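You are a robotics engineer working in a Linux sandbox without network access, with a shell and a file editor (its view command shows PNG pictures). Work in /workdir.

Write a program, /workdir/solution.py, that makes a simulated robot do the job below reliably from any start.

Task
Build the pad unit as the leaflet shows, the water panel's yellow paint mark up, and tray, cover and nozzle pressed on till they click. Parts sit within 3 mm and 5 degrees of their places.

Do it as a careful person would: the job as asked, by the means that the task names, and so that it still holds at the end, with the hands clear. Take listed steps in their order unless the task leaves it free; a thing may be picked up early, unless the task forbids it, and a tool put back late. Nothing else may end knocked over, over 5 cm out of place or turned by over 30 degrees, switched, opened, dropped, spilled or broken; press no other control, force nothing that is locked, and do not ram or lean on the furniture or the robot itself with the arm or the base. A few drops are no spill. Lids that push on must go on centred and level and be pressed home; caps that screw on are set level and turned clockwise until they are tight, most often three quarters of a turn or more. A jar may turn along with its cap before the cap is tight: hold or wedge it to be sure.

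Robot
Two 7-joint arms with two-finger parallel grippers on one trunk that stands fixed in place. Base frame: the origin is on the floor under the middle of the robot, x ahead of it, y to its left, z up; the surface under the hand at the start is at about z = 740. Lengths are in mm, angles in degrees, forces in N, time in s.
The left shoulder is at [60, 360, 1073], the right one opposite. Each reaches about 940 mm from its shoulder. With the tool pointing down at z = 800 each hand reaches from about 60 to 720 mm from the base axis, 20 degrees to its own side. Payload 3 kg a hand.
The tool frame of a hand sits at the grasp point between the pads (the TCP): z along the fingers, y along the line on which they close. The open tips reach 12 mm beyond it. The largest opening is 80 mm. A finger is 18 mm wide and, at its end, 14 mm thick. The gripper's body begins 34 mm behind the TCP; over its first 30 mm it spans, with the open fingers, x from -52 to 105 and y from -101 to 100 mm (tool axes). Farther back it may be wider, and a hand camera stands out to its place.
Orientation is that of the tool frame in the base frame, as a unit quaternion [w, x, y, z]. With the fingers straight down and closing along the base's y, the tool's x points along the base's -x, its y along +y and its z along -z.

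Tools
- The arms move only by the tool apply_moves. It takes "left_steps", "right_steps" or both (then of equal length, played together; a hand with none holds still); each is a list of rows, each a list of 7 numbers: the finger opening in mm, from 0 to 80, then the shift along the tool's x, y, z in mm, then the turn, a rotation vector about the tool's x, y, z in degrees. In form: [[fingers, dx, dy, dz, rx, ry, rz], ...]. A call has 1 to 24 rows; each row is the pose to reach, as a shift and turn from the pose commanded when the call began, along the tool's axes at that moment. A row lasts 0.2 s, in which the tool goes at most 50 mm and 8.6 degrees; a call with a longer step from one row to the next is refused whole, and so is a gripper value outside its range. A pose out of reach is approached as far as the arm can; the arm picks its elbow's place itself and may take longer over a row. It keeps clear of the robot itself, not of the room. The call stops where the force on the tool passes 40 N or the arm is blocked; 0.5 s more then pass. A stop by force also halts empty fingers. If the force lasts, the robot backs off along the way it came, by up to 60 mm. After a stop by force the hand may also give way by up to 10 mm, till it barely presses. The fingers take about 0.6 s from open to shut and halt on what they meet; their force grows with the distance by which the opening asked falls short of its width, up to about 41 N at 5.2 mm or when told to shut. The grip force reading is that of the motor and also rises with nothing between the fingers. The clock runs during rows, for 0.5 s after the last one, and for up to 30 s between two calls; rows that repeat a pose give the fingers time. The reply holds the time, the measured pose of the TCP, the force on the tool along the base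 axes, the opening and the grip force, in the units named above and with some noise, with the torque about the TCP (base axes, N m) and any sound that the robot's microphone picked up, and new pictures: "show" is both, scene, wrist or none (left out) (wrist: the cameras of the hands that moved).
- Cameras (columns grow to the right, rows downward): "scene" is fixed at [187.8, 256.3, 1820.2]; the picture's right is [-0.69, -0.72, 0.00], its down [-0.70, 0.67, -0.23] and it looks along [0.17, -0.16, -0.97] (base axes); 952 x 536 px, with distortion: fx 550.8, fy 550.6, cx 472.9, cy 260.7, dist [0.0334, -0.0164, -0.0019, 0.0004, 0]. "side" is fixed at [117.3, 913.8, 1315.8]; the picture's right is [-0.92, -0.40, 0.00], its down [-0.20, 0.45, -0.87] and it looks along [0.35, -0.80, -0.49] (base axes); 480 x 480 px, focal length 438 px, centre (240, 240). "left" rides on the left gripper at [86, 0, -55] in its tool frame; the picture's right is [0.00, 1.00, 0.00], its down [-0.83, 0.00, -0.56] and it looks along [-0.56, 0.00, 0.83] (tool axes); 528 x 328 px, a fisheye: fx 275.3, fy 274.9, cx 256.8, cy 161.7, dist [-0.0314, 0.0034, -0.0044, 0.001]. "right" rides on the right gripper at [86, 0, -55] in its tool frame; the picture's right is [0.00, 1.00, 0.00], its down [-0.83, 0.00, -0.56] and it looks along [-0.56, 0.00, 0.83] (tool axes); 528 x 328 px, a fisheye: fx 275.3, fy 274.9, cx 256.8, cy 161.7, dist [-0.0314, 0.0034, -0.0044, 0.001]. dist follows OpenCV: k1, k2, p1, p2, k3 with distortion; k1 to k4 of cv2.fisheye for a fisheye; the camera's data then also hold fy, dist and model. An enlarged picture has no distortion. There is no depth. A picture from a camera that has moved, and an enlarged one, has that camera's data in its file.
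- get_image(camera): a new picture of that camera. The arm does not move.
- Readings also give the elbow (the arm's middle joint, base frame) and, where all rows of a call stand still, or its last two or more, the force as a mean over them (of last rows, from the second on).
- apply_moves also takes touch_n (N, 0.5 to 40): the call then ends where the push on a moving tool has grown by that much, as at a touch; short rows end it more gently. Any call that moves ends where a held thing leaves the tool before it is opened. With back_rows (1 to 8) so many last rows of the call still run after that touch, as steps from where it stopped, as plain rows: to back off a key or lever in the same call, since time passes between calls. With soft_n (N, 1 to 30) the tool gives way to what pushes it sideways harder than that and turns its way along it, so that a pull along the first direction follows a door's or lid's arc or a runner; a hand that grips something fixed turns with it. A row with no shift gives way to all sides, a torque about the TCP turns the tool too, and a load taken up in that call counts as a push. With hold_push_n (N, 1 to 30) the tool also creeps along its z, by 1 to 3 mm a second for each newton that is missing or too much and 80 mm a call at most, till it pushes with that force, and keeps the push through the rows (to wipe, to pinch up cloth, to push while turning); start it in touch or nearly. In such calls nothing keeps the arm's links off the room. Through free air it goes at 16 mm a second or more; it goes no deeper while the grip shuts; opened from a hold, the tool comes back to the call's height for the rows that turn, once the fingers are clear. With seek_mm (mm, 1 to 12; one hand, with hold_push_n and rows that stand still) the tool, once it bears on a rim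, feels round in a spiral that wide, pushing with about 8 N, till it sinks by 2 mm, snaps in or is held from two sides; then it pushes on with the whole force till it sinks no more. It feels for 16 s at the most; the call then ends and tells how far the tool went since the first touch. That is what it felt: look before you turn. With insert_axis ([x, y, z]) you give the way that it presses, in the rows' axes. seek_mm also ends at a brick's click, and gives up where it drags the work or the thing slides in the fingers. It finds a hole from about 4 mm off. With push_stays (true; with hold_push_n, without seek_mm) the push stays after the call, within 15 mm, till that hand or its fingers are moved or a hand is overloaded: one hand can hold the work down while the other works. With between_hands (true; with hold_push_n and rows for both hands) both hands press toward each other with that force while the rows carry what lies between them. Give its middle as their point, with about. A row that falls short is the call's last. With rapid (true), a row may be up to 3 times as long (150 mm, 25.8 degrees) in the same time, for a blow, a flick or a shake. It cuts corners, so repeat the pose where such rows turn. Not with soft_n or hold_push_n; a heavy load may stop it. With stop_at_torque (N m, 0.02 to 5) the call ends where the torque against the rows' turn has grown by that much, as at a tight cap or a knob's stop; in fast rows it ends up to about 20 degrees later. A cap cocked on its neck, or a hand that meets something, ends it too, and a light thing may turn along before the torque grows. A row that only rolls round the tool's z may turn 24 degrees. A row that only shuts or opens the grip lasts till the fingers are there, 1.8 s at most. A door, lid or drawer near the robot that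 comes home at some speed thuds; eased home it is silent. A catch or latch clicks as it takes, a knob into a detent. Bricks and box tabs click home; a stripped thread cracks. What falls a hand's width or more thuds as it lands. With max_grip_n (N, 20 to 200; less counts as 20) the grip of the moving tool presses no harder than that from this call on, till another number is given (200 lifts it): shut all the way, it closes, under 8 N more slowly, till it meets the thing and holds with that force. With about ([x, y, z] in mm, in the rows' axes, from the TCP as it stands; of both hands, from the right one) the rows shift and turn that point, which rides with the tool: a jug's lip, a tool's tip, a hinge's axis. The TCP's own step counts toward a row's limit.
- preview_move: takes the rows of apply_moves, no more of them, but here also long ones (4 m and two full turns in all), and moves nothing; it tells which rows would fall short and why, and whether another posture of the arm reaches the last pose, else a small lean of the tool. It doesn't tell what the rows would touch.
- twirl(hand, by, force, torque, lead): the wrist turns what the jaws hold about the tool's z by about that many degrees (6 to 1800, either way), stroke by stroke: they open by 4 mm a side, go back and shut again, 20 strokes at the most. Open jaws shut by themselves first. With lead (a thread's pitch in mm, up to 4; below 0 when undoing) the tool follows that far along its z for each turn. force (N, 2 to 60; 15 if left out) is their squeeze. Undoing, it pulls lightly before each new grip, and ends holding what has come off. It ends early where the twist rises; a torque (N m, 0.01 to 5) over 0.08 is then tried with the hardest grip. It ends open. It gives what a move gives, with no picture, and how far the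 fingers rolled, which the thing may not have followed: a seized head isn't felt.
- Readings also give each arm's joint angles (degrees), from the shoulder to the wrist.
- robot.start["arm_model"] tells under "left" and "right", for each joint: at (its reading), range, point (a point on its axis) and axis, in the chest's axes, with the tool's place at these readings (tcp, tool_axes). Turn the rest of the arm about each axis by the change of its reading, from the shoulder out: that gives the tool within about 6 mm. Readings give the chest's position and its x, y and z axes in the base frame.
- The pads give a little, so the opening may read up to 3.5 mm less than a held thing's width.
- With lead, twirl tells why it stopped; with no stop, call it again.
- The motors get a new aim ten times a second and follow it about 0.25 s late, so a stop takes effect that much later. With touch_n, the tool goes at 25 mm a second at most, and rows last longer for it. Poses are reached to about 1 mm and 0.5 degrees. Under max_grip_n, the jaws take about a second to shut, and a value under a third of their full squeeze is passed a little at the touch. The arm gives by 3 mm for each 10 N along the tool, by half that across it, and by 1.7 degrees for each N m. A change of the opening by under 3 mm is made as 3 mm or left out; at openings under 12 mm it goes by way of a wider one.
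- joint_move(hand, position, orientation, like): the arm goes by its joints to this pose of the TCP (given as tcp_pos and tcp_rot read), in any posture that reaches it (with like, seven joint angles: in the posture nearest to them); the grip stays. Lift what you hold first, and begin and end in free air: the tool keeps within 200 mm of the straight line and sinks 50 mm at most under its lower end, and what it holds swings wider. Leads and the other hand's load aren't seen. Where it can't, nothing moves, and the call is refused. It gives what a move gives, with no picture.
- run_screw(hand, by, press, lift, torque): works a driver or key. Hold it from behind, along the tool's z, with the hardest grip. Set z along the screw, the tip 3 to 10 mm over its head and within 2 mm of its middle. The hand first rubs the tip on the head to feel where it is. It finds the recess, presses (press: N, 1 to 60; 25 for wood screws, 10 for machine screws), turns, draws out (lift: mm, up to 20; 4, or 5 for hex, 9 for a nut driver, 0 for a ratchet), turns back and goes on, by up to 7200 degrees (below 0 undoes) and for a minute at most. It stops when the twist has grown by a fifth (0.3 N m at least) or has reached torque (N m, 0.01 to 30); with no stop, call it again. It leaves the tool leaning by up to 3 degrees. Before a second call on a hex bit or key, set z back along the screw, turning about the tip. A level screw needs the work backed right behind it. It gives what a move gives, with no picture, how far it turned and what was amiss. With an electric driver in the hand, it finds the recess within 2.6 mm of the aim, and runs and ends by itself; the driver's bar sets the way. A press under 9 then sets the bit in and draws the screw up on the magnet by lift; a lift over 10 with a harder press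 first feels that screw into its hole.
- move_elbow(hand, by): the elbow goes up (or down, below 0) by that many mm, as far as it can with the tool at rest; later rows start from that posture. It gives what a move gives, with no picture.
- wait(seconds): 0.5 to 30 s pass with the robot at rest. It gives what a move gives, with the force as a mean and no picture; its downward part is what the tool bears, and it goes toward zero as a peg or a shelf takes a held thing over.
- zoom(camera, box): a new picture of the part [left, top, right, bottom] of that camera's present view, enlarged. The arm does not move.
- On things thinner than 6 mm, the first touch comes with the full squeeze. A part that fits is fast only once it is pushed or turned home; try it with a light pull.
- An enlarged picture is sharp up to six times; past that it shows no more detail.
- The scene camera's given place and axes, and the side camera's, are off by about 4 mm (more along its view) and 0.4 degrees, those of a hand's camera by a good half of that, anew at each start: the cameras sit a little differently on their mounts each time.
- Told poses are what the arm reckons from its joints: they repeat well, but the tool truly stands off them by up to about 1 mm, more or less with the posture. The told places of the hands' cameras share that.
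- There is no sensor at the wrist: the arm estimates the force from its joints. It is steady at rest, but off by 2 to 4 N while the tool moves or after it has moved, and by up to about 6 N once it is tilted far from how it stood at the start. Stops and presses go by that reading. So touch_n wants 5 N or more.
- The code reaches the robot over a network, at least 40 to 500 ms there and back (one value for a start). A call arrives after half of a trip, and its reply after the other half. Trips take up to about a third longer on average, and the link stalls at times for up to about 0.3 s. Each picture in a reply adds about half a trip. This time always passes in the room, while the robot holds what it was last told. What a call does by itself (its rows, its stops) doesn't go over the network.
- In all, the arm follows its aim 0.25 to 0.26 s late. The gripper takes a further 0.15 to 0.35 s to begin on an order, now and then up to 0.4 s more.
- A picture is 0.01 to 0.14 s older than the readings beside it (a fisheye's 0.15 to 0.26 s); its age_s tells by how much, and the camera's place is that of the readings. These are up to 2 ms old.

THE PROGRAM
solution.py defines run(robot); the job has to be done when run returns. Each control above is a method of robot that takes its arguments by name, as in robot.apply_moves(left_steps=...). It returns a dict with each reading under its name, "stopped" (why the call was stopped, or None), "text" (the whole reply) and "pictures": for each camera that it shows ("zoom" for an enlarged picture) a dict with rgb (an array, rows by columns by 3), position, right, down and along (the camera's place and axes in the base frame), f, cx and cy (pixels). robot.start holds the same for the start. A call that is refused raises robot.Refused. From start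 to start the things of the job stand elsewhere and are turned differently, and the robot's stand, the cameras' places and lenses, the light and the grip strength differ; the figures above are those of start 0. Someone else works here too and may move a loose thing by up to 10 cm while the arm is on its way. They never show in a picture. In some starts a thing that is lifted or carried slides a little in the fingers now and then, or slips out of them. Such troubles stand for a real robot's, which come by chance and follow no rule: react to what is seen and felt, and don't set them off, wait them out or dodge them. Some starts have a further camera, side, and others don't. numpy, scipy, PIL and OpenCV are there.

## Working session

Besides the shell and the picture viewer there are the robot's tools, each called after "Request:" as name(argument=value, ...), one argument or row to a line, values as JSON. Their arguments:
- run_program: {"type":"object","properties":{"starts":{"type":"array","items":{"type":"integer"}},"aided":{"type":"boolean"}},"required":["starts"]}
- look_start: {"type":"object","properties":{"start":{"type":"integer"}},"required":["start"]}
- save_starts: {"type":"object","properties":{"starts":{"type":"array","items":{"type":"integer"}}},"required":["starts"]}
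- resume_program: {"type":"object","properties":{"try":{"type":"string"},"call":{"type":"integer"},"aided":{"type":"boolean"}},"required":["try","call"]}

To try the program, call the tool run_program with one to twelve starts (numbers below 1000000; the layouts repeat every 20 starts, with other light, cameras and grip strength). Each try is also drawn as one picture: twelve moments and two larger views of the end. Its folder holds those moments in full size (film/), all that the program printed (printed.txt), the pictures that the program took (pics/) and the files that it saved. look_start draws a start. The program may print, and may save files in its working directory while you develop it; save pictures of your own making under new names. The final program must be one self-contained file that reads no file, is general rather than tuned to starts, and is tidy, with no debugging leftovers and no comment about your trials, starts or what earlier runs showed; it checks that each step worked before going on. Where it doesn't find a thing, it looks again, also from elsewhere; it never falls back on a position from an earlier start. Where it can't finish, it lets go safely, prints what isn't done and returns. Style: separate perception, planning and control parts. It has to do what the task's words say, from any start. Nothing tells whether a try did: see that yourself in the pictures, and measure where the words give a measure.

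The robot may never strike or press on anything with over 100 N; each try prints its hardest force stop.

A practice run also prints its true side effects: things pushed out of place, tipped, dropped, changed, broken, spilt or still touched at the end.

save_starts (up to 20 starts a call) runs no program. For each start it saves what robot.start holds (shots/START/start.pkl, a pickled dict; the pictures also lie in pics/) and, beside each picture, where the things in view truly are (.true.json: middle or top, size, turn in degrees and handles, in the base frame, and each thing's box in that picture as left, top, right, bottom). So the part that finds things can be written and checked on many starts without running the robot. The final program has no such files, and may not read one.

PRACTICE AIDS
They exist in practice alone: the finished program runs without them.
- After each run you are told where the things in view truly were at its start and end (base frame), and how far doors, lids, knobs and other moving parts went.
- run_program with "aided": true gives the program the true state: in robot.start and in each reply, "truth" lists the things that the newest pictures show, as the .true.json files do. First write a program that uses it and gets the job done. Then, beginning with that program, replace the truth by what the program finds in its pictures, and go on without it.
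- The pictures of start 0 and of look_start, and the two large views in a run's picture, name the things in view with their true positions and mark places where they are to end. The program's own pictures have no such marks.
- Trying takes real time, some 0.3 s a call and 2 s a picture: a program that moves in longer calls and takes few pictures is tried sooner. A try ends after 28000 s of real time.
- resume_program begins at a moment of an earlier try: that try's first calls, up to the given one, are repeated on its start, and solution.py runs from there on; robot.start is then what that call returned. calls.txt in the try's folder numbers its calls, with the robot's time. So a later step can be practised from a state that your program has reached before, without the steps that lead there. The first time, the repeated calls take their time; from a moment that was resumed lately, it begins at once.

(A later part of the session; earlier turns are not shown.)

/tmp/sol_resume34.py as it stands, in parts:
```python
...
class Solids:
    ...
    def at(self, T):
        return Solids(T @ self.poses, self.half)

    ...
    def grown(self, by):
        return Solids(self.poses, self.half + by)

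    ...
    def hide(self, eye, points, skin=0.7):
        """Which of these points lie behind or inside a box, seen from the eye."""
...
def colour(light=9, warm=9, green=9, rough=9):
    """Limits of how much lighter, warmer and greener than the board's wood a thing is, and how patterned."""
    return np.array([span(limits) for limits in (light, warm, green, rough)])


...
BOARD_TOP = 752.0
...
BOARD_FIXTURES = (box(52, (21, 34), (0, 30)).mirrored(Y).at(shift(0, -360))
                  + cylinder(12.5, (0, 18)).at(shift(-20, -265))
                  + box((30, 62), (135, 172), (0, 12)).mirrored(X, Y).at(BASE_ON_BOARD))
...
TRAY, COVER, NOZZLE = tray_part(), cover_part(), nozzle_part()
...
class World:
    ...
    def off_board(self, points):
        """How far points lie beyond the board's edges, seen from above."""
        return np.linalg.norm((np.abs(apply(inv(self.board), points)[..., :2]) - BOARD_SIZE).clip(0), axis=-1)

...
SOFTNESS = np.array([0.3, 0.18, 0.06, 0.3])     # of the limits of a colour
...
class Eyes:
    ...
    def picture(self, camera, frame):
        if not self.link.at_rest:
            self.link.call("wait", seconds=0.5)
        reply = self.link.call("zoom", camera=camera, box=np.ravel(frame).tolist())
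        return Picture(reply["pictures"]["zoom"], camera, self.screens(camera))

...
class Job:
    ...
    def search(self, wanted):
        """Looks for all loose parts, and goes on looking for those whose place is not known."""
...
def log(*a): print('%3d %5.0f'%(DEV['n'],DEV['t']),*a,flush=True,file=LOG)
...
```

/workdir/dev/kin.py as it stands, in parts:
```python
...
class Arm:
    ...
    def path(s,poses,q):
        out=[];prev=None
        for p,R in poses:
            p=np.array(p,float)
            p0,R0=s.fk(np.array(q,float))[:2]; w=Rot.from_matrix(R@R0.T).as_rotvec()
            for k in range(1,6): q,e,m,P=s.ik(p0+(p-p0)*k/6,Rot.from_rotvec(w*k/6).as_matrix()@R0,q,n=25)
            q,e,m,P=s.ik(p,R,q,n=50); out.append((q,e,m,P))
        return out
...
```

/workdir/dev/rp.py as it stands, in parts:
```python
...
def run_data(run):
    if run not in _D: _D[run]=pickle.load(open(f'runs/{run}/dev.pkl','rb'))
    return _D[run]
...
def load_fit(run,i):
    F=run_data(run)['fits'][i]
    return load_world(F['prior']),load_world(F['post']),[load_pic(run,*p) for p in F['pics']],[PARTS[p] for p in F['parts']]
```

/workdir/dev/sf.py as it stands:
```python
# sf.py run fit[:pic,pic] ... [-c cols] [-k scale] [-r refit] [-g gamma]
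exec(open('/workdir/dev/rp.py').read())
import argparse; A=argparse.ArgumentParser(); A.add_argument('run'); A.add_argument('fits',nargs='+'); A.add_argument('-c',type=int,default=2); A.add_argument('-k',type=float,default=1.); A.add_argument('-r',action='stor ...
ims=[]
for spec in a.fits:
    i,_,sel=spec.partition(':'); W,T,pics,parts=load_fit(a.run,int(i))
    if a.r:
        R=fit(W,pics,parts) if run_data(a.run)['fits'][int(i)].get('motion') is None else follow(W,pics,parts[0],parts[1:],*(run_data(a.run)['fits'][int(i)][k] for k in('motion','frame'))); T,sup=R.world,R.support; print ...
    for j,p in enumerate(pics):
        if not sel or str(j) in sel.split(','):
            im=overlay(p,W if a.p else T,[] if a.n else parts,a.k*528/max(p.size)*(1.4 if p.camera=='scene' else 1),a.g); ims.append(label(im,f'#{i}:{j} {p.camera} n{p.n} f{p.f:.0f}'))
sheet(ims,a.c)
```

```bash
cd /workdir && export OMP_NUM_THREADS=1; awk '/plan nozzle/{f=1} f' runs/028_start56/log.txt | grep -v "views\|follow right\|follow left\|distinction" | cut -c1-215 | head -75; python dev/sf.py 028_start56 103 104 105 106 117 118 126 127 -c 4 -k 0.75
```

```text
381   530 plan nozzle None
381   530 aside nozzle ('right', '8.7', array([  3.,  -4.,   6., -58., -76.,  58.]), 56, array([ 25.,   8.,   0., 149.,  -0.,  23., -60.]), array([303., 207., 762.]))
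386   543 #84 follow 0.86:1*,0.87:-4,0.87:-8 r nozzle 0.86 d0.5/0.0 T-B[-0.5  0.2  0.1] y69.0 t90
386   543 moved by 0.5
389   550 out of sight
391   554 grip right nozzle 45.6 39.8 [ 0.  -1.9  1.6]
395   560 #85 follow 0.83:0*,0.84:-4,0.85:-9 r nozzle 0.83 d0.9/0.6 T-B[-0.5 -0.2  0.2] y69.0 t90
400   567 #86 follow 0.85:5*,0.86:-2,0.87:-8 r nozzle 0.85 d0.2/0.1 T-B[0.3 0.  0.2] y114.0 t90
406   578 #87 follow 0.84:-0*,0.85:-4,0.86:-8 r nozzle 0.84 d0.1/0.5 T-B[ 0.5 -0.2  0.1] y115.0 t90
406   578 moved by 0.3
406   578 plan nozzle ('right', '6.7', array([  3.,   0.,  22.,  -0., -90.,  -0.]), 30.5, array([  65.,   32.,    0.,  108.,   -0.,   39., -139.]), array([ 490.,   85., 1110.]))
411   585 #88 follow 0.84:1*,0.84:-5,0.85:-10 r nozzle 0.84 d0.2/0.0 T-B[0.6 0.  0.1] y115.0 t90
411   585 moved by 0.2
416   594 #89 follow 0.80:-1*,0.81:-8,0.81:-13 r nozzle 0.80 d0.2/0.1 T-B[0.4 0.2 0.1] y115.0 t90
416   594 moved by 0.2
418   598 grip right nozzle 15.6 40.1 [ 0.4 -1.8  0.7]
420   602 #90 follow 0.00:0,0.00:-3,0.00:-6 NONE  nozzle 0.00 d0.0/0.0 T-B[  0.2   0.6 -79.9] y115.0 t90
422   607 TEXT ['heard: thud', 'stopped (right hand): the held thing left the tool; the commanded pose is now the measured one']
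423   608 TROUBLE the nozzle slipped out of the fingers
431   620 #91 identify s nozzle 0.44 d3.0/0.5 T-B[-113.1 -555.3   13. ] y48.0 t0
431   620 #92 identify s nozzle 0.37 d4.6/5.1 T-B[-113.3 -557.    13. ] y48.0 t0
432   620 #93 identify s nozzle 0.43 d4.7/0.5 T-B[-113.3 -550.4   13. ] y48.0 t0
432   620 #94 identify s nozzle 0.51 d12.2/7.9 T-B[-126.8 -558.3   13. ] y48.0 t0
433   620 #95 identify s nozzle 0.59 d4.0/5.3 T-B[-121.  -539.1   13. ] y48.0 t0
433   620 #96 identify s nozzle 0.50 d7.8/0.1 T-B[-129.3 -546.7   13. ] y48.0 t0
445   640 #97 identify l nozzle 0.56 d5.4/6.2 T-B[-1.1 11.8 13. ] y48.0 t0
445   640 #98 identify l nozzle 0.61 d2.1/1.9 T-B[ 0.4  9.6 13. ] y48.0 t0
446   640 #99 identify l nozzle 0.55 d4.8/10.6 T-B[ 2.2  2.3 13. ] y48.0 t0
446   640 #100 identify l nozzle 0.35 d5.2/16.7 T-B[-3.9  3.8 13. ] y48.0 t0
447   640 #101 identify l nozzle 0.47 d2.9/5.3 T-B[ 0.1  6.3 13. ] y48.0 t0
447   640 #102 identify l nozzle 0.32 d1.7/6.2 T-B[ 1.  5. 13.] y48.0 t0
447   640 plan nozzle None
447   640 aside nozzle ('right', '6.3', array([  4.,   0.,   7., -67., -73.,  73.]), 54, array([ 52.,  20.,   0., 130.,  -9.,  27.,  61.]), array([350., 137., 762.]))
453   661 #103 follow 0.43:-22*,0.55:-26,0.64:-29 r nozzle 0.43 d0.6/0.3 T-B[ 0.9 10.  13.1] y48.0 t0
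453   661 moved by 0.7
458   670 #104 follow 0.43:-18*,0.58:-19,0.72:-19 r nozzle 0.43 d0.5/0.2 T-B[ 1.1 10.5 13.1] y48.0 t0
458   670 moved by 0.6
460   674 grip right nozzle 19.4 39.8 [ 0.4  0.  -0.5]
464   680 #105 follow 0.63:-5*,0.60:-9,0.54:-14 r nozzle 0.63 d1.2/0.2 T-B[ 3.6 -0.9 14.3] y60.0 t7
467   682 #106 follow 0.00:0,0.00:-3,0.64:-16* r nozzle 0.64 d7.0/3.8 T-B[-3.1  0.1 12.3] y60.0 t7
473   693 #107 follow 0.47:-23*,0.46:-26,0.52:-28 r nozzle 0.47 d1.8/2.0 T-B[-4.1  0.2 13.1] y61.0 t0
473   693 moved by 2.2
473   693 plan nozzle ('right', '7.1', array([  3.,   0.,  22.,  -0., -90.,  -0.]), 30.5, array([ 59.,  22.,   0., 126.,  -0.,  32., -29.]), array([ 490.,   85., 1110.]))
478   701 #108 follow 0.49:-17*,0.52:-24,0.56:-24 r nozzle 0.49 d0.3/0.9 T-B[-3.9  0.4 13.1] y61.0 t0
478   701 moved by 0.6
483   709 #109 follow 0.58:-10*,0.59:-17,0.66:-16 r nozzle 0.58 d0.4/0.1 T-B[-3.7  0.1 13.1] y61.0 t0
483   709 moved by 0.4
485   714 grip right nozzle 0.0 29.5 [ 0.  -1.6  0. ]
486   715 TROUBLE the fingers closed to 0 mm on the nozzle
493   729 #110 follow 0.00:0,0.00:-3,0.00:-6 NONE s nozzle 0.37 d7.3/4.4 T-B[-3.8 10.6 13.1] y90.0 t0
495   729 #111 identify s nozzle 0.42 d3.1/1.6 T-B[-164.2 -499.3   13. ] y90.0 t0
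495   729 #112 identify s nozzle 0.42 d7.2/5.2 T-B[-161.6 -491.8   13. ] y90.0 t0
496   729 #113 identify s nozzle 0.40 d5.5/0.3 T-B[-173.  -490.2   13. ] y90.0 t0
496   729 #114 identify s nozzle 0.37 d4.9/1.7 T-B[-172.5 -490.9   13. ] y90.0 t0
497   729 #115 identify s nozzle 0.52 d3.8/5.8 T-B[-172.2 -483.2   13. ] y90.0 t0
497   729 #116 identify s nozzle 0.53 d7.9/0.3 T-B[-180.4 -490.8   13. ] y90.0 t0
497   729 plan nozzle ('right', '8.5', array([  3.,   0.,  22.,  -0., -90.,  -0.]), 30.5, array([ 59.,  22.,   0., 126.,  -0.,  32., -30.]), array([ 490.,   85., 1110.]))
502   740 #117 follow 0.56:-19*,0.49:-24,0.00:-6 r nozzle 0.56 d1.4/0.1 T-B[-1.1  4.9 13.1] y90.0 t0
502   740 moved by 1.5
507   749 #118 follow 0.47:-14*,0.62:-15,0.60:-19 r nozzle 0.47 d0.2/0.0 T-B[-1.3  4.8 13.2] y90.0 t0
507   749 moved by 0.2
509   753 grip right nozzle 0.0 30.9 [-0.6 -1.   0.3]
510   755 TROUBLE the fingers closed to 0 mm on the nozzle
518   768 #119 follow 0.00:0,0.00:-3,0.00:-6 NONE s nozzle 0.25 d3.0/3.0 T-B[52.   2.8  0.2] y136.0 t90
520   768 #120 identify s nozzle 0.85 d2.2/4.9 T-B[-0.5  1.5  0. ] y136.0 t90
520   768 #121 identify s nozzle 0.65 d0.7/6.0 T-B[1.  3.8 0. ] y136.0 t90
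520   768 plan nozzle None
520   768 aside nozzle ('right', '7.8', array([   4.,    0.,    7.,   97.,  -44., -106.]), 50, array([ 56.,  26.,   0., 119.,  -8.,  32.,  62.]), array([305., 205., 762.]))
526   788 #122 follow 0.84:0*,0.84:-5,0.85:-9 r nozzle 0.84 d0.9/0.0 T-B[-0.4  0.5  0. ] y136.0 t90
526   788 moved by 1.0
531   796 #123 follow 0.81:2*,0.81:-5,0.82:-10 r nozzle 0.81 d0.1/0.0 T-B[-0.5  0.5  0. ] y136.0 t90
531   796 moved by 0.1
533   801 grip right nozzle 21.6 40.1 [ 1.4 -0.1  1.2]
537   806 #124 follow 0.60:-6*,0.66:-10,0.52:-20 r nozzle 0.60 d1.0/0.3 T-B[-5.4  0.4 -0.9] y94.0 t90
540   810 #125 follow 0.52:-6*,0.65:-11,0.58:-17 r nozzle 0.52 d0.2/0.0 T-B[-5.4  0.1 -1.3] y93.0 t90
```

View /workdir/v/m.png

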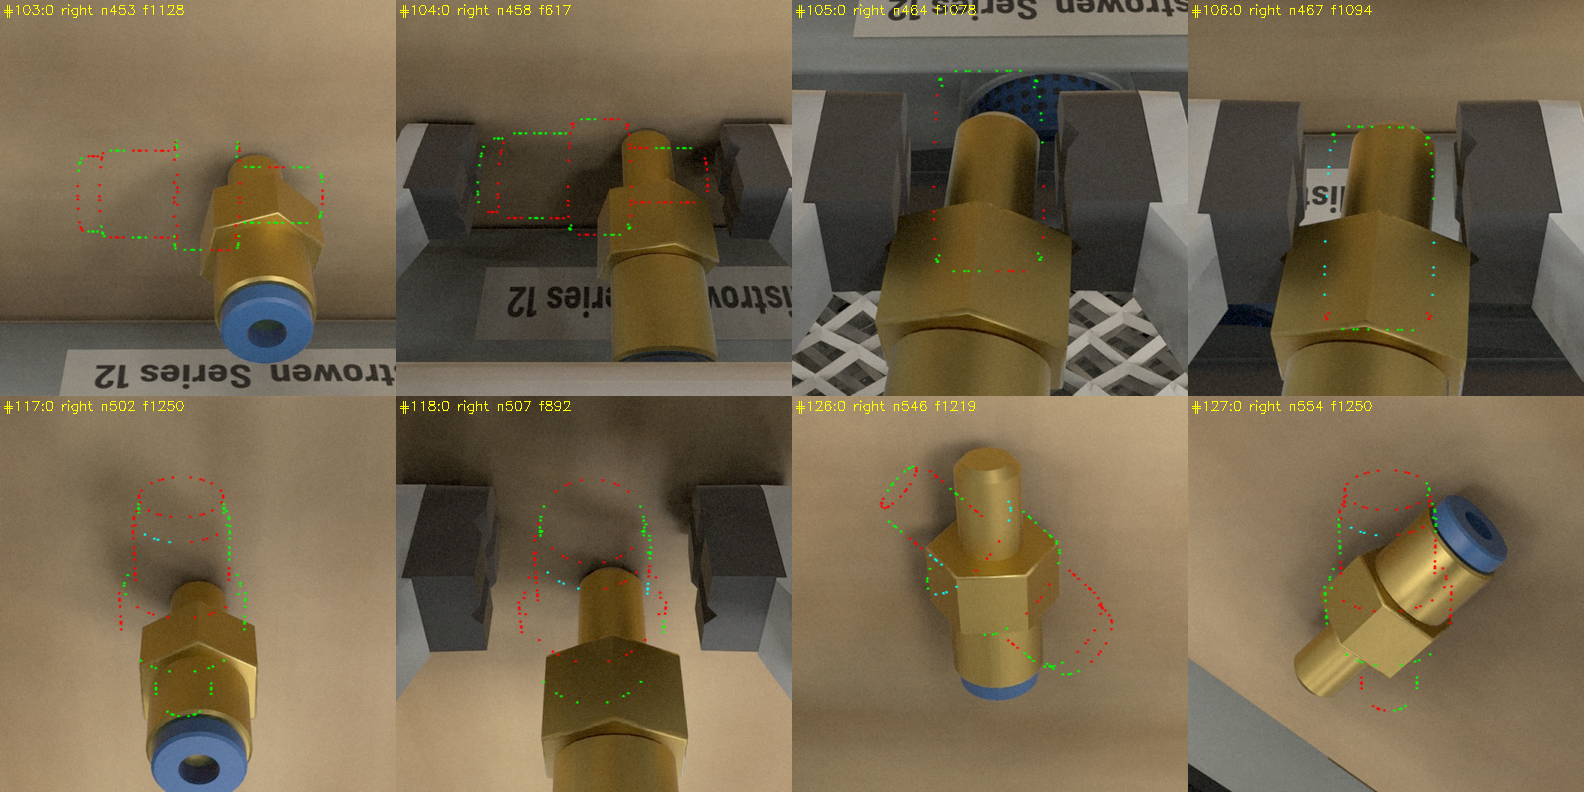

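```bash
cd /workdir && cat > dev/colstat.py <<'EOF'
# colstat.py runs...: colour overlap of fits of lying parts, against truth
exec(open('/workdir/dev/rp.py').read())
import re
def overlap(world,picture,part):
    view=world[picture.camera]; eye=view[:3,3]
    step=max(picture.size)//70+1
    pixels=np.stack(np.meshgrid(*(np.arange(step//2,n,step) for n in picture.size)),2).reshape(-1,2)
    rays=np.c_[(pixels-picture.centre)/picture.f,np.ones(len(pixels))]@view[:3,:3].T
    ground=eye+rays*((BOARD_TOP-eye[2])/rays[:,2:].clip(max=-1e-3))
    others=sum((o.outline.body.at(world[o]) for o in world.parts if o is not part),picture.screens+BOARD_FIXTURES.at(world.board))
    inside=part.outline.body.at(world[part]).hide(eye,ground,0); clear=~others.grown(2).hide(eye,ground)
    wood=clear&~inside&(world.off_board(ground)<1)
    if wood.sum()<100: return np.nan,np.nan,wood.sum(),(inside&clear).sum()/max(inside.sum(),1)
    tints=picture.tints(1.5)[pixels[:,1],pixels[:,0]]; tints-=np.median(tints[wood],0); lim=part.outline.colour[:3]
    fits=np.clip(np.minimum(tints-lim[:,0],lim[:,1]-tints)/SOFTNESS[:3]+0.5,0,1).prod(1)
    a=fits[inside&clear].sum(); n=(inside&clear).sum()
    return a/max(n,1),a/max(n+fits[wood].sum(),1),wood.sum(),n/max(inside.sum(),1)
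out=[]
for run in map(os.path.basename,sys.argv[1:]):
    D=run_data(run)
    for l in open(f'runs/{run}/log.txt'):
        m=re.search(r'#(\d+) (follow \S+|identify) (\w) (\w+) ([\d.]+) d\S+ T-B\[([^\]]+)\] y(\S+) t(\S+)$',l.strip())
        if not m or m[4] not in('nozzle','strainer','cover','tray','frame') or float(m[5])<0.42: continue
        i=int(m[1]); F=D['fits'][i]
        if F['post']['carrier'][m[4]]!='base': continue
        W,T,pics,parts=load_fit(run,i); part=parts[0]; P=T[part]
        if P[2,3]>830: continue
        err=np.array(m[6].split(),float); ang=0
        if part is NOZZLE:
            h=np.degrees(np.arctan2(P[1,2],P[0,2])); ang=(h-float(m[7])+90)%180-90
            if abs(np.degrees(np.arccos(P[2,2]))-float(m[8]))>20: ang=99
        out.append((run,i,m[2][:3],m[3],part.name,float(m[5]),np.linalg.norm(err),ang,*overlap(T,pics[0],part)))
pickle.dump(out,open('/tmp/colstat.pkl','wb'))
EOF
export OMP_NUM_THREADS=1; time python dev/colstat.py runs/024_* runs/025_* runs/028_*; python - <<'EOF'
import pickle,numpy as np
out=pickle.load(open('/tmp/colstat.pkl','rb')); np.set_printoptions(precision=2,suppress=True,linewidth=200)
print(np.round([r[7] for r in out if r[4]=='nozzle'][:60]))
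for p in ('nozzle','strainer','cover','tray','frame'):
  for cam in ('s','lr'):
    a=np.array([r[5:] for r in out if r[4]==p and r[3] in cam]); good=a[:,1]<(9 if cam=='s' else 5)
    print(p,cam,good.sum(),'nan',np.isnan(a[good,3]).sum(),'support',np.percentile(a[good,0],[0,2,10,50]),'in',np.nanpercentile(a[good,3],[0,2,10,50]),'iou',np.nanpercentile(a[good,4],[0,2,10,50]))
EOF
```

```text
[ 90.  78.  90.  90.  90.  90.  90.  90.  90.  90.  90. -90. -90.  90. -86.  90.  90.  89.  86.  89.  89.  89.  89.  89. -90. -90. -90. -90.  90.  90.  90.  90. -84.  90.  90.  90.  90.  90.  90.
  90.  90. -90. -90. -90. -90. -90. -90. -90. -90. -90. -90. -90. -90. -90.  90.  90.  89.  89.  89.  89.]
nozzle s 262 nan 0 support [0.42 0.48 0.61 0.83] in [0.   0.66 0.74 0.83] iou [0.   0.51 0.7  0.82]
nozzle lr 111 nan 0 support [0.42 0.46 0.62 0.81] in [0.16 0.43 0.45 0.73] iou [0.15 0.42 0.45 0.72]
strainer s 71 nan 0 support [0.66 0.67 0.73 0.8 ] in [0.59 0.6  0.65 0.88] iou [0.58 0.59 0.64 0.86]
strainer lr 80 nan 0 support [0.73 0.75 0.79 0.81] in [0.25 0.48 0.72 0.86] iou [0.25 0.48 0.72 0.85]
cover s 190 nan 0 support [0.69 0.78 0.84 0.88] in [0.9  0.9  0.91 0.93] iou [0.88 0.9  0.91 0.93]
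cover lr 61 nan 0 support [0.63 0.69 0.71 0.79] in [0.58 0.67 0.76 0.84] iou [0.58 0.67 0.76 0.84]
tray s 195 nan 0 support [0.42 0.7  0.72 0.77] in [0.53 0.56 0.63 0.94] iou [0.51 0.54 0.63 0.92]
tray lr 63 nan 0 support [0.64 0.69 0.71 0.8 ] in [0.76 0.8  0.85 0.94] iou [0.76 0.79 0.85 0.94]
frame s 103 nan 0 support [0.64 0.66 0.72 0.79] in [0.61 0.62 0.64 0.71] iou [0.22 0.47 0.52 0.65]
frame lr 62 nan 0 support [0.48 0.48 0.53 0.66] in [0.6  0.62 0.65 0.83] iou [0.57 0.58 0.61 0.78]
real	0m44.818s
user	0m36.416s
sys	0m6.681s
```

```bash
cd /workdir && python - <<'EOF'
import pickle,numpy as np
out=pickle.load(open('/tmp/colstat.pkl','rb'))
for r in out:
    ang=abs(abs(r[7])-90) if r[4]=='nozzle' else 0
    bad=r[6]>(9 if r[3]=='s' else 5) or ang>12 or r[7]==99
    if r[4]!='frame' and ((bad and r[5]>=0.5) or (not bad and (r[9]<0.5 or r[5]<0.6) and r[2]=='fol')): print('BAD ' if bad else 'good',*r[:5],'sup %.2f err %.0f ang %.0f in %.2f iou %.2f n %d vis %.2f'%(r[5],r[6],ang,*r[8:]))
EOF
```

```text
good 024_start30 85 fol r nozzle sup 0.72 err 1 ang 0 in 0.48 iou 0.48 n 1138 vis 1.00
good 024_start30 90 fol r nozzle sup 0.80 err 0 ang 0 in 0.47 iou 0.47 n 1131 vis 1.00
good 024_start31 20 fol l strainer sup 0.82 err 1 ang 0 in 0.34 iou 0.34 n 310 vis 0.10
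good 024_start31 103 fol l nozzle sup 0.73 err 1 ang 0 in 0.46 iou 0.46 n 1225 vis 1.00
good 024_start33 79 fol r nozzle sup 0.59 err 0 ang 0 in 0.88 iou 0.85 n 2527 vis 0.83
good 024_start33 80 fol r nozzle sup 0.44 err 1 ang 0 in 0.80 iou 0.80 n 341 vis 0.39
good 024_start33 85 fol r nozzle sup 0.80 err 1 ang 0 in 0.47 iou 0.46 n 1185 vis 1.00
good 024_start35 83 fol r nozzle sup 0.79 err 1 ang 0 in 0.48 iou 0.48 n 1026 vis 0.93
good 024_start36 112 fol r nozzle sup 0.59 err 0 ang 0 in 0.90 iou 0.90 n 2303 vis 0.54
good 024_start37 80 fol r nozzle sup 0.55 err 1 ang 0 in 0.43 iou 0.40 n 824 vis 0.05
good 024_start37 85 fol l nozzle sup 0.79 err 1 ang 0 in 0.50 iou 0.49 n 935 vis 0.98
good 024_start38 81 fol r nozzle sup 0.79 err 1 ang 0 in 0.45 iou 0.44 n 919 vis 0.92
good 024_start39 73 fol s tray sup 0.53 err 2 ang 0 in 0.96 iou 0.94 n 1328 vis 1.00
good 024_start39 98 fol l nozzle sup 0.79 err 1 ang 0 in 0.45 iou 0.45 n 976 vis 1.00
BAD  025_start34 11 ide s nozzle sup 0.54 err 11 ang 5 in 0.71 iou 0.63 n 1499 vis 0.99
good 025_start34 20 fol l strainer sup 0.73 err 1 ang 0 in 0.25 iou 0.25 n 268 vis 0.00
good 025_start36 90 fol r nozzle sup 0.80 err 0 ang 0 in 0.45 iou 0.45 n 936 vis 0.98
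BAD  025_start40 10 ide s nozzle sup 0.66 err 9 ang 7 in 0.74 iou 0.69 n 1627 vis 1.00
good 025_start40 80 fol r nozzle sup 0.79 err 1 ang 0 in 0.46 iou 0.46 n 1203 vis 0.95
BAD  025_start41 18 ide l cover sup 0.61 err 162 ang 0 in 0.12 iou 0.02 n 1905 vis 0.08
BAD  025_start41 19 ide l cover sup 0.60 err 167 ang 0 in 0.21 iou 0.02 n 2221 vis 0.07
good 025_start41 88 fol l nozzle sup 0.76 err 1 ang 0 in 0.45 iou 0.45 n 1238 vis 0.94
good 025_start42 85 fol l nozzle sup 0.78 err 1 ang 0 in 0.47 iou 0.47 n 1181 vis 1.00
BAD  025_start43 11 ide s nozzle sup 0.57 err 7 ang 16 in 0.78 iou 0.67 n 1539 vis 0.89
good 025_start43 82 fol r nozzle sup 0.67 err 1 ang 0 in 0.16 iou 0.15 n 989 vis 0.54
good 025_start44 90 fol l nozzle sup 0.75 err 1 ang 0 in 0.43 iou 0.43 n 1063 vis 1.00
good 025_start44 95 fol l nozzle sup 0.79 err 1 ang 0 in 0.46 iou 0.46 n 986 vis 1.00
good 025_start45 82 fol l nozzle sup 0.78 err 1 ang 0 in 0.44 iou 0.43 n 1263 vis 1.00
BAD  025_start46 7 ide s tray sup 0.77 err 9 ang 0 in 0.94 iou 0.92 n 1288 vis 1.00
BAD  025_start46 8 ide s tray sup 0.73 err 9 ang 0 in 0.94 iou 0.92 n 1287 vis 1.00
BAD  025_start46 9 ide s strainer sup 0.79 err 12 ang 0 in 0.89 iou 0.87 n 1805 vis 1.00
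BAD  025_start46 10 ide s nozzle sup 0.83 err 11 ang 0 in 0.88 iou 0.85 n 1989 vis 1.00
BAD  025_start46 11 ide s nozzle sup 0.50 err 11 ang 9 in 0.80 iou 0.71 n 1992 vis 1.00
good 025_start46 88 fol l nozzle sup 0.77 err 0 ang 0 in 0.42 iou 0.42 n 1327 vis 1.00
good 025_start47 85 fol r nozzle sup 0.80 err 0 ang 0 in 0.46 iou 0.46 n 1101 vis 1.00
good 025_start48 85 fol l nozzle sup 0.80 err 1 ang 0 in 0.48 iou 0.48 n 968 vis 0.99
good 025_start49 90 fol l nozzle sup 0.76 err 1 ang 0 in 0.44 iou 0.44 n 1477 vis 1.00
good 028_start50 85 fol r nozzle sup 0.78 err 0 ang 0 in 0.46 iou 0.46 n 1257 vis 1.00
BAD  028_start51 9 ide s strainer sup 0.73 err 9 ang 0 in 0.75 iou 0.72 n 1567 vis 1.00
BAD  028_start51 11 ide s nozzle sup 0.56 err 10 ang 9 in 0.69 iou 0.58 n 2122 vis 1.00
good 028_start52 44 fol s nozzle sup 0.73 err 2 ang 0 in 0.00 iou 0.00 n 1154 vis 0.01
BAD  028_start52 61 ide s nozzle sup 0.53 err 763 ang 86 in nan iou nan n 32 vis 1.00
BAD  028_start52 62 ide s nozzle sup 0.51 err 782 ang 88 in nan iou nan n 32 vis 1.00
BAD  028_start52 64 ide s nozzle sup 0.55 err 789 ang 12 in nan iou nan n 0 vis 1.00
good 028_start52 76 fol s nozzle sup 0.67 err 2 ang 0 in 0.00 iou 0.00 n 1175 vis 0.01
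good 028_start52 84 fol s nozzle sup 0.76 err 3 ang 0 in 0.00 iou 0.00 n 1166 vis 0.04
BAD  028_start54 10 ide s nozzle sup 0.82 err 9 ang 0 in 0.75 iou 0.75 n 1332 vis 1.00
good 028_start54 87 fol r nozzle sup 0.79 err 0 ang 0 in 0.43 iou 0.43 n 1446 vis 1.00
good 028_start55 80 fol r nozzle sup 0.69 err 2 ang 0 in 0.49 iou 0.48 n 942 vis 0.95
good 028_start56 89 fol r nozzle sup 0.80 err 0 ang 0 in 0.46 iou 0.45 n 1001 vis 1.00
BAD  028_start56 94 ide s nozzle sup 0.51 err 573 ang 9 in nan iou nan n 48 vis 1.00
BAD  028_start56 95 ide s nozzle sup 0.59 err 553 ang 9 in nan iou nan n 83 vis 1.00
BAD  028_start56 96 ide s nozzle sup 0.50 err 562 ang 9 in nan iou nan n 85 vis 1.00
BAD  028_start56 97 ide l nozzle sup 0.56 err 18 ang 9 in 0.60 iou 0.57 n 3356 vis 1.00
BAD  028_start56 98 ide l nozzle sup 0.61 err 16 ang 9 in 0.62 iou 0.60 n 3357 vis 1.00
BAD  028_start56 99 ide l nozzle sup 0.55 err 13 ang 9 in 0.57 iou 0.54 n 3308 vis 1.00
BAD  028_start56 109 fol r nozzle sup 0.58 err 14 ang 9 in 0.49 iou 0.43 n 1010 vis 1.00
BAD  028_start56 115 ide s nozzle sup 0.52 err 513 ang 9 in nan iou nan n 83 vis 1.00
BAD  028_start56 116 ide s nozzle sup 0.53 err 523 ang 9 in nan iou nan n 85 vis 1.00
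BAD  028_start56 117 fol r nozzle sup 0.56 err 14 ang 9 in 0.41 iou 0.33 n 3757 vis 1.00
good 028_start56 132 fol r nozzle sup 0.80 err 1 ang 0 in 0.45 iou 0.45 n 967 vis 0.99
good 028_start56 137 fol r nozzle sup 0.80 err 1 ang 1 in 0.48 iou 0.47 n 946 vis 1.00
BAD  028_start57 79 fol r nozzle sup 0.68 err 90 ang 37 in 0.00 iou 0.00 n 2863 vis 0.00
BAD  028_start57 80 fol s nozzle sup 0.58 err 91 ang 43 in 0.00 iou 0.00 n 1707 vis 0.04
BAD  028_start57 81 fol s nozzle sup 0.56 err 91 ang 43 in 0.00 iou 0.00 n 1691 vis 0.02
BAD  028_start57 82 fol s nozzle sup 0.64 err 92 ang 43 in 0.00 iou 0.00 n 1690 vis 0.02
BAD  028_start57 83 fol s nozzle sup 0.65 err 93 ang 44 in 0.00 iou 0.00 n 1685 vis 0.02
BAD  028_start57 84 fol s nozzle sup 0.67 err 93 ang 44 in 0.00 iou 0.00 n 1683 vis 0.02
BAD  028_start57 85 fol s nozzle sup 0.51 err 93 ang 44 in 0.00 iou 0.00 n 1682 vis 0.02
BAD  028_start57 86 fol s nozzle sup 0.65 err 92 ang 46 in 0.00 iou 0.00 n 1680 vis 0.02
BAD  028_start58 71 ide s nozzle sup 0.67 err 593 ang 18 in nan iou nan n 0 vis 1.00
BAD  028_start58 72 ide s nozzle sup 0.68 err 590 ang 18 in nan iou nan n 0 vis 1.00
BAD  028_start58 73 ide s nozzle sup 0.50 err 353 ang 79 in 0.00 iou 0.00 n 1882 vis 0.22
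BAD  028_start58 74 ide s nozzle sup 0.60 err 353 ang 77 in 0.00 iou 0.00 n 1910 vis 0.04
BAD  028_start58 83 ide s nozzle sup 0.53 err 593 ang 16 in nan iou nan n 0 vis 1.00
BAD  028_start58 84 ide s nozzle sup 0.72 err 595 ang 14 in nan iou nan n 0 vis 1.00
BAD  028_start58 87 ide l nozzle sup 0.51 err 592 ang 6 in nan iou nan n 0 vis 1.00
BAD  028_start58 88 ide s nozzle sup 0.60 err 593 ang 18 in nan iou nan n 0 vis 1.00
BAD  028_start58 89 ide s nozzle sup 0.68 err 595 ang 15 in nan iou nan n 0 vis 1.00
good 028_start58 93 fol r nozzle sup 0.79 err 1 ang 0 in 0.48 iou 0.48 n 962 vis 0.94
good 028_start58 97 fol r nozzle sup 0.78 err 2 ang 0 in 0.50 iou 0.50 n 1219 vis 1.00
BAD  028_start59 12 ide s nozzle sup 0.51 err 12 ang 3 in 0.66 iou 0.61 n 1716 vis 0.97
```

```bash
cd /workdir && export OMP_NUM_THREADS=1; grep "nozzle\|TROUBLE" runs/028_start58/log.txt | grep -v "views\|distinction" | cut -c1-170 | sed -n 4,60p; python dev/sf.py 028_start58 72 74 84 89 -c 4 -k 0.55
```

```text
 24     9 #18 follow 0.82:4*,0.81:-4,0.82:-9 s nozzle 0.82 d0.1/0.1 T-B[-1.9  0.2 -0.2] y-71.0 t90
 72    76 #31 follow 0.83:4*,0.83:-4,0.83:-9 s nozzle 0.83 d0.2/0.0 T-B[-1.5  0.7 -0.2] y-71.0 t90
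159   176 #44 follow 0.82:4*,0.83:-3,0.83:-8 s nozzle 0.82 d0.4/0.0 T-B[-1.4  0.2 -0.5] y-71.0 t90
278   324 #60 follow 0.84:2*,0.84:-5,0.85:-9 s nozzle 0.84 d0.3/0.0 T-B[-1.5  0.1 -0.6] y-71.0 t90
339   391 #70 follow 0.00:0,0.00:-3,0.00:-6 NONE s nozzle 0.00 d0.0/0.0 T-B[-0.8  0.2 -0.5] y-71.0 t90
341   391 #71 identify s nozzle 0.67 d4.8/0.9 T-B[-138.6 -576.6    0. ] y-71.0 t90
341   391 #72 identify s nozzle 0.68 d1.9/1.1 T-B[-138.4 -574.     0. ] y-71.0 t90
342   391 #73 identify s nozzle 0.50 d9.5/10.2 T-B[  64.1 -347.5    0. ] y-71.0 t90
342   391 #74 identify s nozzle 0.60 d8.4/7.9 T-B[  60.5 -347.8   -0. ] y-71.0 t90
390   457 #82 follow 0.00:0,0.00:-3,0.00:-6 NONE s nozzle 0.20 d6.7/5.2 T-B[  66.  -349.3   -0.1] y-71.0 t90
392   457 #83 identify s nozzle 0.53 d4.2/2.8 T-B[-142.9 -575.4   -0. ] y-71.0 t90
392   457 #84 identify s nozzle 0.72 d5.3/5.2 T-B[-141.6 -577.9   -0. ] y-71.0 t90
392   457 plan nozzle None
392   457 aside nozzle ('left', '5.2', array([   6.,    0.,    7., -127.,   -0.,  127.]), 30, array([-21.,  30.,  -0., 112.,   0.,  38., -16.]), array([563., 440., 762.])
396   466 #85 follow 0.00:0,0.00:-3,0.51:-24 NONE l nozzle 0.31 d2.7/1.2 T-B[-143.6 -579.9   -0.1] y-71.0 t90
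398   466 #86 identify l nozzle 0.49 d2.0/4.2 T-B[-132.7 -573.7    0. ] y-71.0 t90
398   466 #87 identify l nozzle 0.51 d5.6/12.6 T-B[-126.6 -578.5   -0. ] y-71.0 t90
398   466 TROUBLE the nozzle is no longer where it was
403   472 #88 identify s nozzle 0.60 d3.7/1.1 T-B[-142.9 -575.1   -0. ] y-71.0 t90
403   472 #89 identify s nozzle 0.68 d5.3/4.4 T-B[-142.  -577.8   -0. ] y-71.0 t90
409   479 #90 identify r nozzle 0.62 d1.2/3.0 T-B[-0.7  2.4  0.1] y-71.0 t90
409   479 #91 identify r nozzle 0.87 d1.0/3.9 T-B[-0.1 -0.4 -0. ] y-71.0 t90
409   479 plan nozzle ('right', '7.0', array([  3.,   0.,  22.,  -0., -90.,  -0.]), 30.5, array([ 41.,  22.,   0., 126.,  -0.,  32.,  22.]), array([ 590.,   36., 1111.]))
414   486 #92 follow 0.84:-1*,0.84:-6,0.85:-11 r nozzle 0.84 d0.6/0.1 T-B[-0.5  0.1 -0.1] y-71.0 t90
419   494 #93 follow 0.79:-1*,0.80:-8,0.81:-13 r nozzle 0.79 d0.3/0.1 T-B[-0.6 -0.2 -0.1] y-71.0 t90
421   497 grip right nozzle 15.5 35.1 [2.2 1.5 3.9]
424   502 TROUBLE the nozzle slipped out of the fingers
432   513 #94 identify s nozzle 0.84 d2.1/1.4 T-B[-2.2 -1.9 -0. ] y-52.0 t90
432   513 #95 identify s nozzle 0.69 d0.3/6.2 T-B[-3.6 -3.3  0. ] y-52.0 t90
432   513 plan nozzle ('right', '7.0', array([  3.,   0.,  22.,  -0., -90.,  -0.]), 30.5, array([ 41.,  17.,   0., 135.,  -0.,  28.,   3.]), array([ 590.,   36., 1111.]))
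437   520 #96 follow 0.82:-2*,0.83:-7,0.84:-11 r nozzle 0.82 d0.8/0.1 T-B[-1.9 -1.2  0. ] y-52.0 t90
442   528 #97 follow 0.78:-2*,0.78:-9,0.63:-18 r nozzle 0.78 d0.0/0.0 T-B[-1.9 -1.2  0. ] y-52.0 t90
444   531 grip right nozzle 15.8 35.0 [1.8 0.2 4.2]
446   535 #98 follow 0.00:0,0.00:-3,0.00:-6 NONE  nozzle 0.00 d0.0/0.0 T-B[ -1.2  -0.8 -79.8] y-52.0 t90
452   542 #99 follow 0.75:-3*,0.75:-8,0.77:-13 r nozzle 0.75 d1.5/0.0 T-B[ 1.1  0.6 -2.2] y86.0 t1; cover 0.52 d0.2/0.0 T-B[-0.2  0.3 -0.3] y-90.0 t0; tray 0.00 d0.2/0.0 
457   548 #100 follow 0.86:18*,0.87:13,0.84:5 lr nozzle 0.86 d1.8/0.5 T-B[ 0.2  1.2 -0.2] y86.0 t0; cover 0.79 d0.3/0.0 T-B[-0.1  0.  -0.4] y-90.0 t0; tray 0.84 d0.2/0.0 
457   548   > nozzle off [ 0.3  0.1 48.3  0.1 -0.5 -0.3] doubt [0.29 0.31 0.27] ('slid', array([-1.5,  0.1, -0.3, -0.1, -0.5, -0.1]))
461   552 #101 follow 0.86:24*,0.86:17,0.86:9 lr nozzle 0.86 d0.3/0.1 T-B[0.4 0.4 0.3] y86.0 t0; cover 0.78 d0.0/0.0 T-B[-0.   0.  -0.4] y-90.0 t0; tray 0.82 d0.0/0.0 T-B
461   552   > nozzle off [-0.6  0.4 20.8  0.2  0.2 -0.3] doubt [0.3  0.27 0.3 ] ('slid', array([-1.5,  0.1, -0.3, -0.2, -0.4, -0.2]))
468   566 #102 follow 0.60:29,0.84:34*,0.85:28 lr nozzle 0.84 d2.1/0.4 T-B[-0.3  0.1  0.2] y87.0 t1; cover 0.79 d0.1/0.1 T-B[-0.1 -0.  -0.4] y-90.0 t0; tray 0.87 d0.1/0.0
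468   566   > FINAL True nozzle off [-0.3  0.1 -1.2 -0.5  0.6 -0.1] doubt [0.36 0.3  0.2 ]
474   578 END base [590.  35. 804.] strainer [  0.   1. -34.] frame [  0.   1. 129.] panel [  0.   2. 134.] tray [  0.   1. 261.] cover [  0.   1. 292.] nozzle [  0.   1.
```

View /workdir/v/m.png

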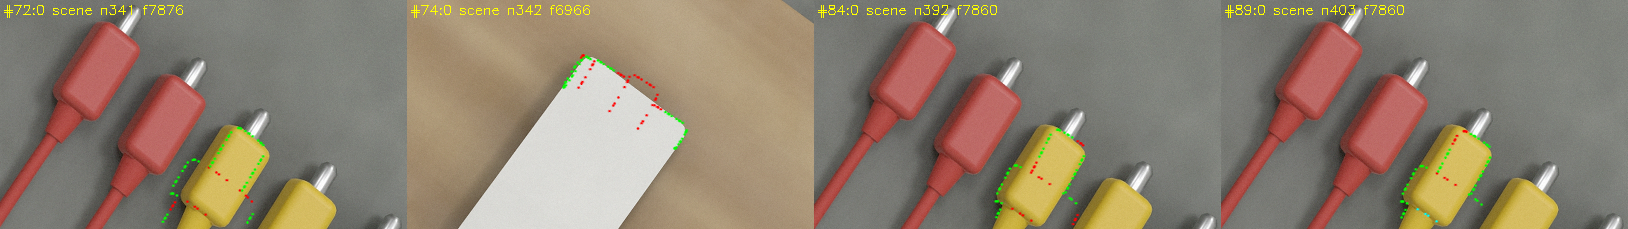

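```bash
cd /workdir && awk '/plan nozzle/{f=1} f' runs/028_start52/log.txt | grep -v "views\|follow right\|follow left\|distinction" | cut -c1-230 | head -60
```

```text
384   516 plan nozzle ('right', '7.8', array([  3.,   0.,  22.,  -0., -90.,  -0.]), 30.5, array([  7.,   4.,   0., 155.,  -0.,  21., -90.]), array([ 491.,  -65., 1111.]))
389   522 #85 follow 0.82:-2*,0.83:-6,0.85:-10 r nozzle 0.82 d1.1/0.1 T-B[-0.2 -1.5 -0.1] y7.0 t90
389   522 moved by 1.1
394   530 #86 follow 0.74:-1*,0.75:-8,0.76:-14 r nozzle 0.74 d0.2/0.0 T-B[-0.3 -1.6 -0.1] y7.0 t90
394   530 moved by 0.2
396   534 grip right nozzle 15.5 39.2 [ 0.6 -1.8  0.1]
398   538 #87 follow 0.00:0,0.00:-3,0.00:-6 NONE  nozzle 0.00 d0.0/0.0 T-B[  0.5  -1.8 -79.9] y7.0 t90
403   548 #88 follow 0.00:0,0.00:-3,0.00:-6 NONE  nozzle 0.00 d0.0/0.0; cover 0.00 d0.0/0.0; tray 0.00 d0.0/0.0
407   553 #89 follow 0.85:15*,0.76:7,0.80:3 l nozzle 0.85 d0.6/0.5 T-B[ 0.4 -0.1  0.4] y89.0 t0; cover 0.78 d0.2/0.1 T-B[-0.4 -0.2 -0.1] y-90.0 t0; tray 0.84 d0.2/0.1 T-B[-0.5 -0.2 -0. ] y-90.0 t0
407   553   > nozzle off [ 0.8  0.1 51.   0.1 -0.5 -0.1] doubt [0.62 0.57 0.61] ('slid', array([ 0.2,  0.1, -0.2, -0. , -0.5, -0.1]))
411   557 #90 follow 0.83:21*,0.84:16,0.83:8 lr nozzle 0.83 d0.6/0.3 T-B[ 0.8 -0.1  0.5] y89.0 t1; cover 0.77 d0.1/0.0 T-B[-0.3 -0.2 -0. ] y-90.0 t0; tray 0.83 d0.1/0.0 T-B[-0.5 -0.1 -0. ] y-90.0 t0
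411   557   > nozzle off [-0.   0.  22.   0.2  0.2 -0.3] doubt [0.35 0.33 0.34] ('slid', array([ 0.7,  0. , -0.6, -0.1, -0.6, -0.3]))
412   562 down [0.2 0.3 8.1] False [-0.1 -2.2 -2.6]
415   563 #91 follow 0.81:26*,0.83:19,0.82:13 lr nozzle 0.81 d0.4/0.2 T-B[0.3 0.1 0.1] y89.0 t1; cover 0.80 d0.1/0.0 T-B[-0.3 -0.2 -0.1] y-90.0 t0; tray 0.85 d0.1/0.0 T-B[-0.5 -0.1 -0.1] y-90.0 t0
415   563   > nozzle off [ 0.5  0.3  8.3  0.2  0.4 -0.2] doubt [0.41 0.34 0.29] ('slid', array([ 1. ,  0. , -0.9, -0.1, -0.4, -0.4]))
415   563 TROUBLE the nozzle has not gone down to its seat
418   570 #92 follow 0.00:0,0.00:-3,0.00:-6 NONE  nozzle 0.00 d0.0/0.0 T-B[  0.1  -0.3 -42.9] y89.0 t1; cover 0.00 d0.0/0.0 T-B[-0.3 -0.2 -0.1] y-90.0 t0; tray 0.00 d0.0/0.0 T-B[-0.5 -0.1 -0. ] y-90.0 t0
422   577 #93 follow 0.85:19*,0.86:13,0.79:5 l nozzle 0.85 d0.2/0.2 T-B[1.  0.  0.6] y89.0 t1; cover 0.79 d0.1/0.0 T-B[-0.3 -0.3 -0.1] y-90.0 t0; tray 0.82 d0.1/0.0 T-B[-0.5 -0.2 -0.1] y-90.0 t0
422   577   > nozzle off [ 0.2  0.4 50.8  0.3  0.2 -0.2] doubt [0.41 0.37 0.36] ('slid', array([ 1. ,  0.1, -0.7, -0.2, -0.6, -0.4]))
426   581 #94 follow 0.84:25*,0.85:17,0.73:3 lr nozzle 0.84 d0.2/0.1 T-B[ 0.8 -0.6  0. ] y89.0 t1; cover 0.77 d0.1/0.0 T-B[-0.2 -0.4 -0.1] y-90.0 t0; tray 0.83 d0.0/0.0 T-B[-0.5 -0.2 -0.1] y-90.0 t0
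426   581   > nozzle off [ 0.  -0.2 22.4  0.3  0.3 -0.2] doubt [0.32 0.28 0.31] ('slid', array([ 1. ,  0. , -0.8, -0.2, -0.5, -0.4]))
427   585 down [ 0.1  0.5 10. ] False [-2.2 -1.2  1.8]
430   586 #95 follow 0.82:28*,0.83:20,0.82:14 lr nozzle 0.82 d0.3/0.1 T-B[ 0.1 -0.   0.5] y90.0 t1; cover 0.80 d0.1/0.0 T-B[ 0.7 -0.4 -0.1] y-90.0 t0; tray 0.85 d0.1/0.0 T-B[ 0.4 -0.2 -0.1] y-90.0 t0
430   586   > nozzle off [0.5 0.4 9.9 0.2 0.  0. ] doubt [0.39 0.31 0.29] ('slid', array([ 1.2,  0. , -1. , -0.3, -0.4, -0.5]))
430   586 TROUBLE the nozzle has not gone down to its seat
433   595 #96 follow 0.00:0,0.00:-3,0.00:-6 NONE  nozzle 0.00 d0.0/0.0 T-B[  0.3  -0.2 -40. ] y90.0 t1; cover 0.00 d0.0/0.0 T-B[ 0.6 -0.4 -0.1] y-90.0 t0; tray 0.00 d0.0/0.0 T-B[ 0.4 -0.2 -0.1] y-90.0 t0
437   601 #97 follow 0.85:21*,0.86:14,0.85:8 l nozzle 0.85 d0.4/0.1 T-B[ 0.8 -0.4  0.2] y90.0 t1; cover 0.79 d0.2/0.0 T-B[ 0.7 -0.4 -0.1] y-90.0 t0; tray 0.84 d0.1/0.0 T-B[ 0.4 -0.3 -0.1] y-90.0 t0
437   601   > nozzle off [ 0.1  0.1 50.1  0.2 -0.  -0. ] doubt [0.4  0.35 0.36] ('slid', array([ 1.1,  0. , -0.8, -0.3, -0.5, -0.6]))
441   605 #98 follow 0.85:25*,0.85:17,0.72:3 lr nozzle 0.85 d0.1/0.0 T-B[ 0.4 -0.3  0.2] y90.0 t0; cover 0.78 d0.0/0.0 T-B[ 0.7 -0.4 -0.1] y-90.0 t0; tray 0.84 d0.0/0.0 T-B[ 0.4 -0.3 -0.1] y-90.0 t0
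441   605   > nozzle off [-0.2  0.2 21.2  0.2  0.  -0. ] doubt [0.32 0.27 0.31] ('slid', array([ 1.2,  0. , -0.9, -0.4, -0.4, -0.6]))
442   610 down [0.6 0.4 4.1] False [-0.8 -2.2  1.2]
443   614 TEXT ['heard: snap']
443   614 press [-0.3 -0.2 -1.2] True [-0.5 -1.7  1.2]
448   620 #99 follow 0.78:35*,0.80:30,0.84:24 lr nozzle 0.78 d0.4/0.4 T-B[ 0.3 -0.5  0.4] y90.0 t0; cover 0.78 d0.1/0.0 T-B[ 0.7 -0.4 -0.2] y-90.0 t0; tray 0.85 d0.2/0.0 T-B[ 0.6 -0.2 -0.1] y-90.0 t0
448   620   > FINAL True nozzle off [-0.5 -0.2 -1.1 -0.1  0.6  0. ] doubt [0.28 0.25 0.19]
454   632 cpu 61.023610109
454   632 END base [491. -65. 804.] strainer [ -1.   0. -34.] frame [  1.   0. 129.] panel [  0.   0. 134.] tray [  1.   0. 261.] cover [  1.   0. 292.] nozzle [  1.   0. 313.]
```

```bash
cd /workdir && cat > /tmp/dn.py <<'EOF'
import re,glob,collections,numpy as np
D=collections.defaultdict(list)
for f in sorted(glob.glob('runs/02[34589]_*/log.txt')+glob.glob('runs/03*/log.txt')):
    part=None
    for l in open(f):
        m=re.search(r'> (\w+) off',l)
        if m: part=m[1]
        m=re.search(r' (down|press) \[([^\]]+)\] (\w+)',l)
        if m: D[part,m[1]].append((float(m[2].split()[2]),m[3][0]))
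for k,v in sorted(D.items()): print(k,' '.join('%.1f%s'%(a,'*'*(b=='T')) for a,b in sorted(v)))
EOF
python /tmp/dn.py
```

```text
('cover', 'down') 0.7 0.8 0.8 0.8 0.9 0.9 1.0 1.1 1.1 1.1 1.2 1.3 1.3 1.3 1.4 1.4 1.5 1.5 1.5 1.5 1.5 1.7 1.7 1.7 1.8 1.9 2.0 3.8
('cover', 'press') -5.3* -5.1* -4.9* -1.5* -1.3* -0.9* -0.7* -0.6* -0.6* -0.5* -0.4* -0.4* -0.3* -0.2* 0.0* -0.0* 0.1* 0.1* 0.2* 0.2* 0.2* 0.3* 0.3* 0.5* 0.5* 0.6* 0.7* 2.1
('frame', 'down') -1.8 -1.3 -1.1 -1.1 -0.9 -0.8 -0.6 -0.6 -0.6 -0.6 -0.5 -0.5 -0.5 -0.4 -0.4 -0.4 -0.4 -0.4 -0.4 -0.3 -0.3 -0.2 -0.2 -0.0 0.1 0.2 0.3 0.4 0.5 0.5 1.0
('nozzle', 'down') 0.4 3.2 3.3 3.3 3.5 3.5 3.6 3.6 3.7 3.7 3.7 3.7 3.8 3.8 3.9 3.9 4.0 4.0 4.1 4.1 4.1 4.1 4.2 4.2 4.4 8.1 10.0
('nozzle', 'press') -7.9* -3.7* -3.2* -3.1* -2.7* -2.6* -2.5* -2.2* -2.2* -2.1* -2.1* -2.0* -1.9* -1.9* -1.9* -1.9* -1.8* -1.8* -1.7* -1.6* -1.6* -1.6* -1.5* -1.5* -1.2*
('panel', 'down') -2.8 -2.5 -2.4 -2.4 -2.3 -2.2 -2.0 -1.9 -1.8 -1.8 -1.7 -1.7 -1.7 -1.7 -1.6 -1.5 -1.5 -1.4 -1.3 -1.1 -1.1 -0.9 -0.9 -0.8 -0.8 -0.7 -0.7 -0.6 -0.5 0.7
('strainer', 'down') -0.6 -0.6 -0.5 -0.4 -0.4 -0.4 -0.4 -0.3 -0.3 -0.3 -0.2 -0.2 -0.2 -0.2 -0.2 -0.1 -0.1 -0.1 -0.1 -0.1 0.0 0.0 0.1 0.1 0.2 0.2 0.3 0.3 0.3 0.4 0.5
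('tray', 'down') 0.9 1.0 1.3 1.4 1.6 2.5 2.6 2.6 2.7 2.7 2.7 2.7 2.7 2.8 2.8 2.8 3.0 3.0 3.1 3.1 3.2 3.3 3.3 3.4 3.5 3.5 3.6
('tray', 'press') -1.4* -0.6* -0.4* -0.0* 0.2* 0.4* 0.4* 0.5* 0.6* 0.8* 0.8* 0.9* 0.9* 0.9* 0.9* 1.0* 1.1* 1.1* 1.1* 1.1* 1.1* 1.1* 1.2* 1.3* 1.4* 1.5* 1.9*
```

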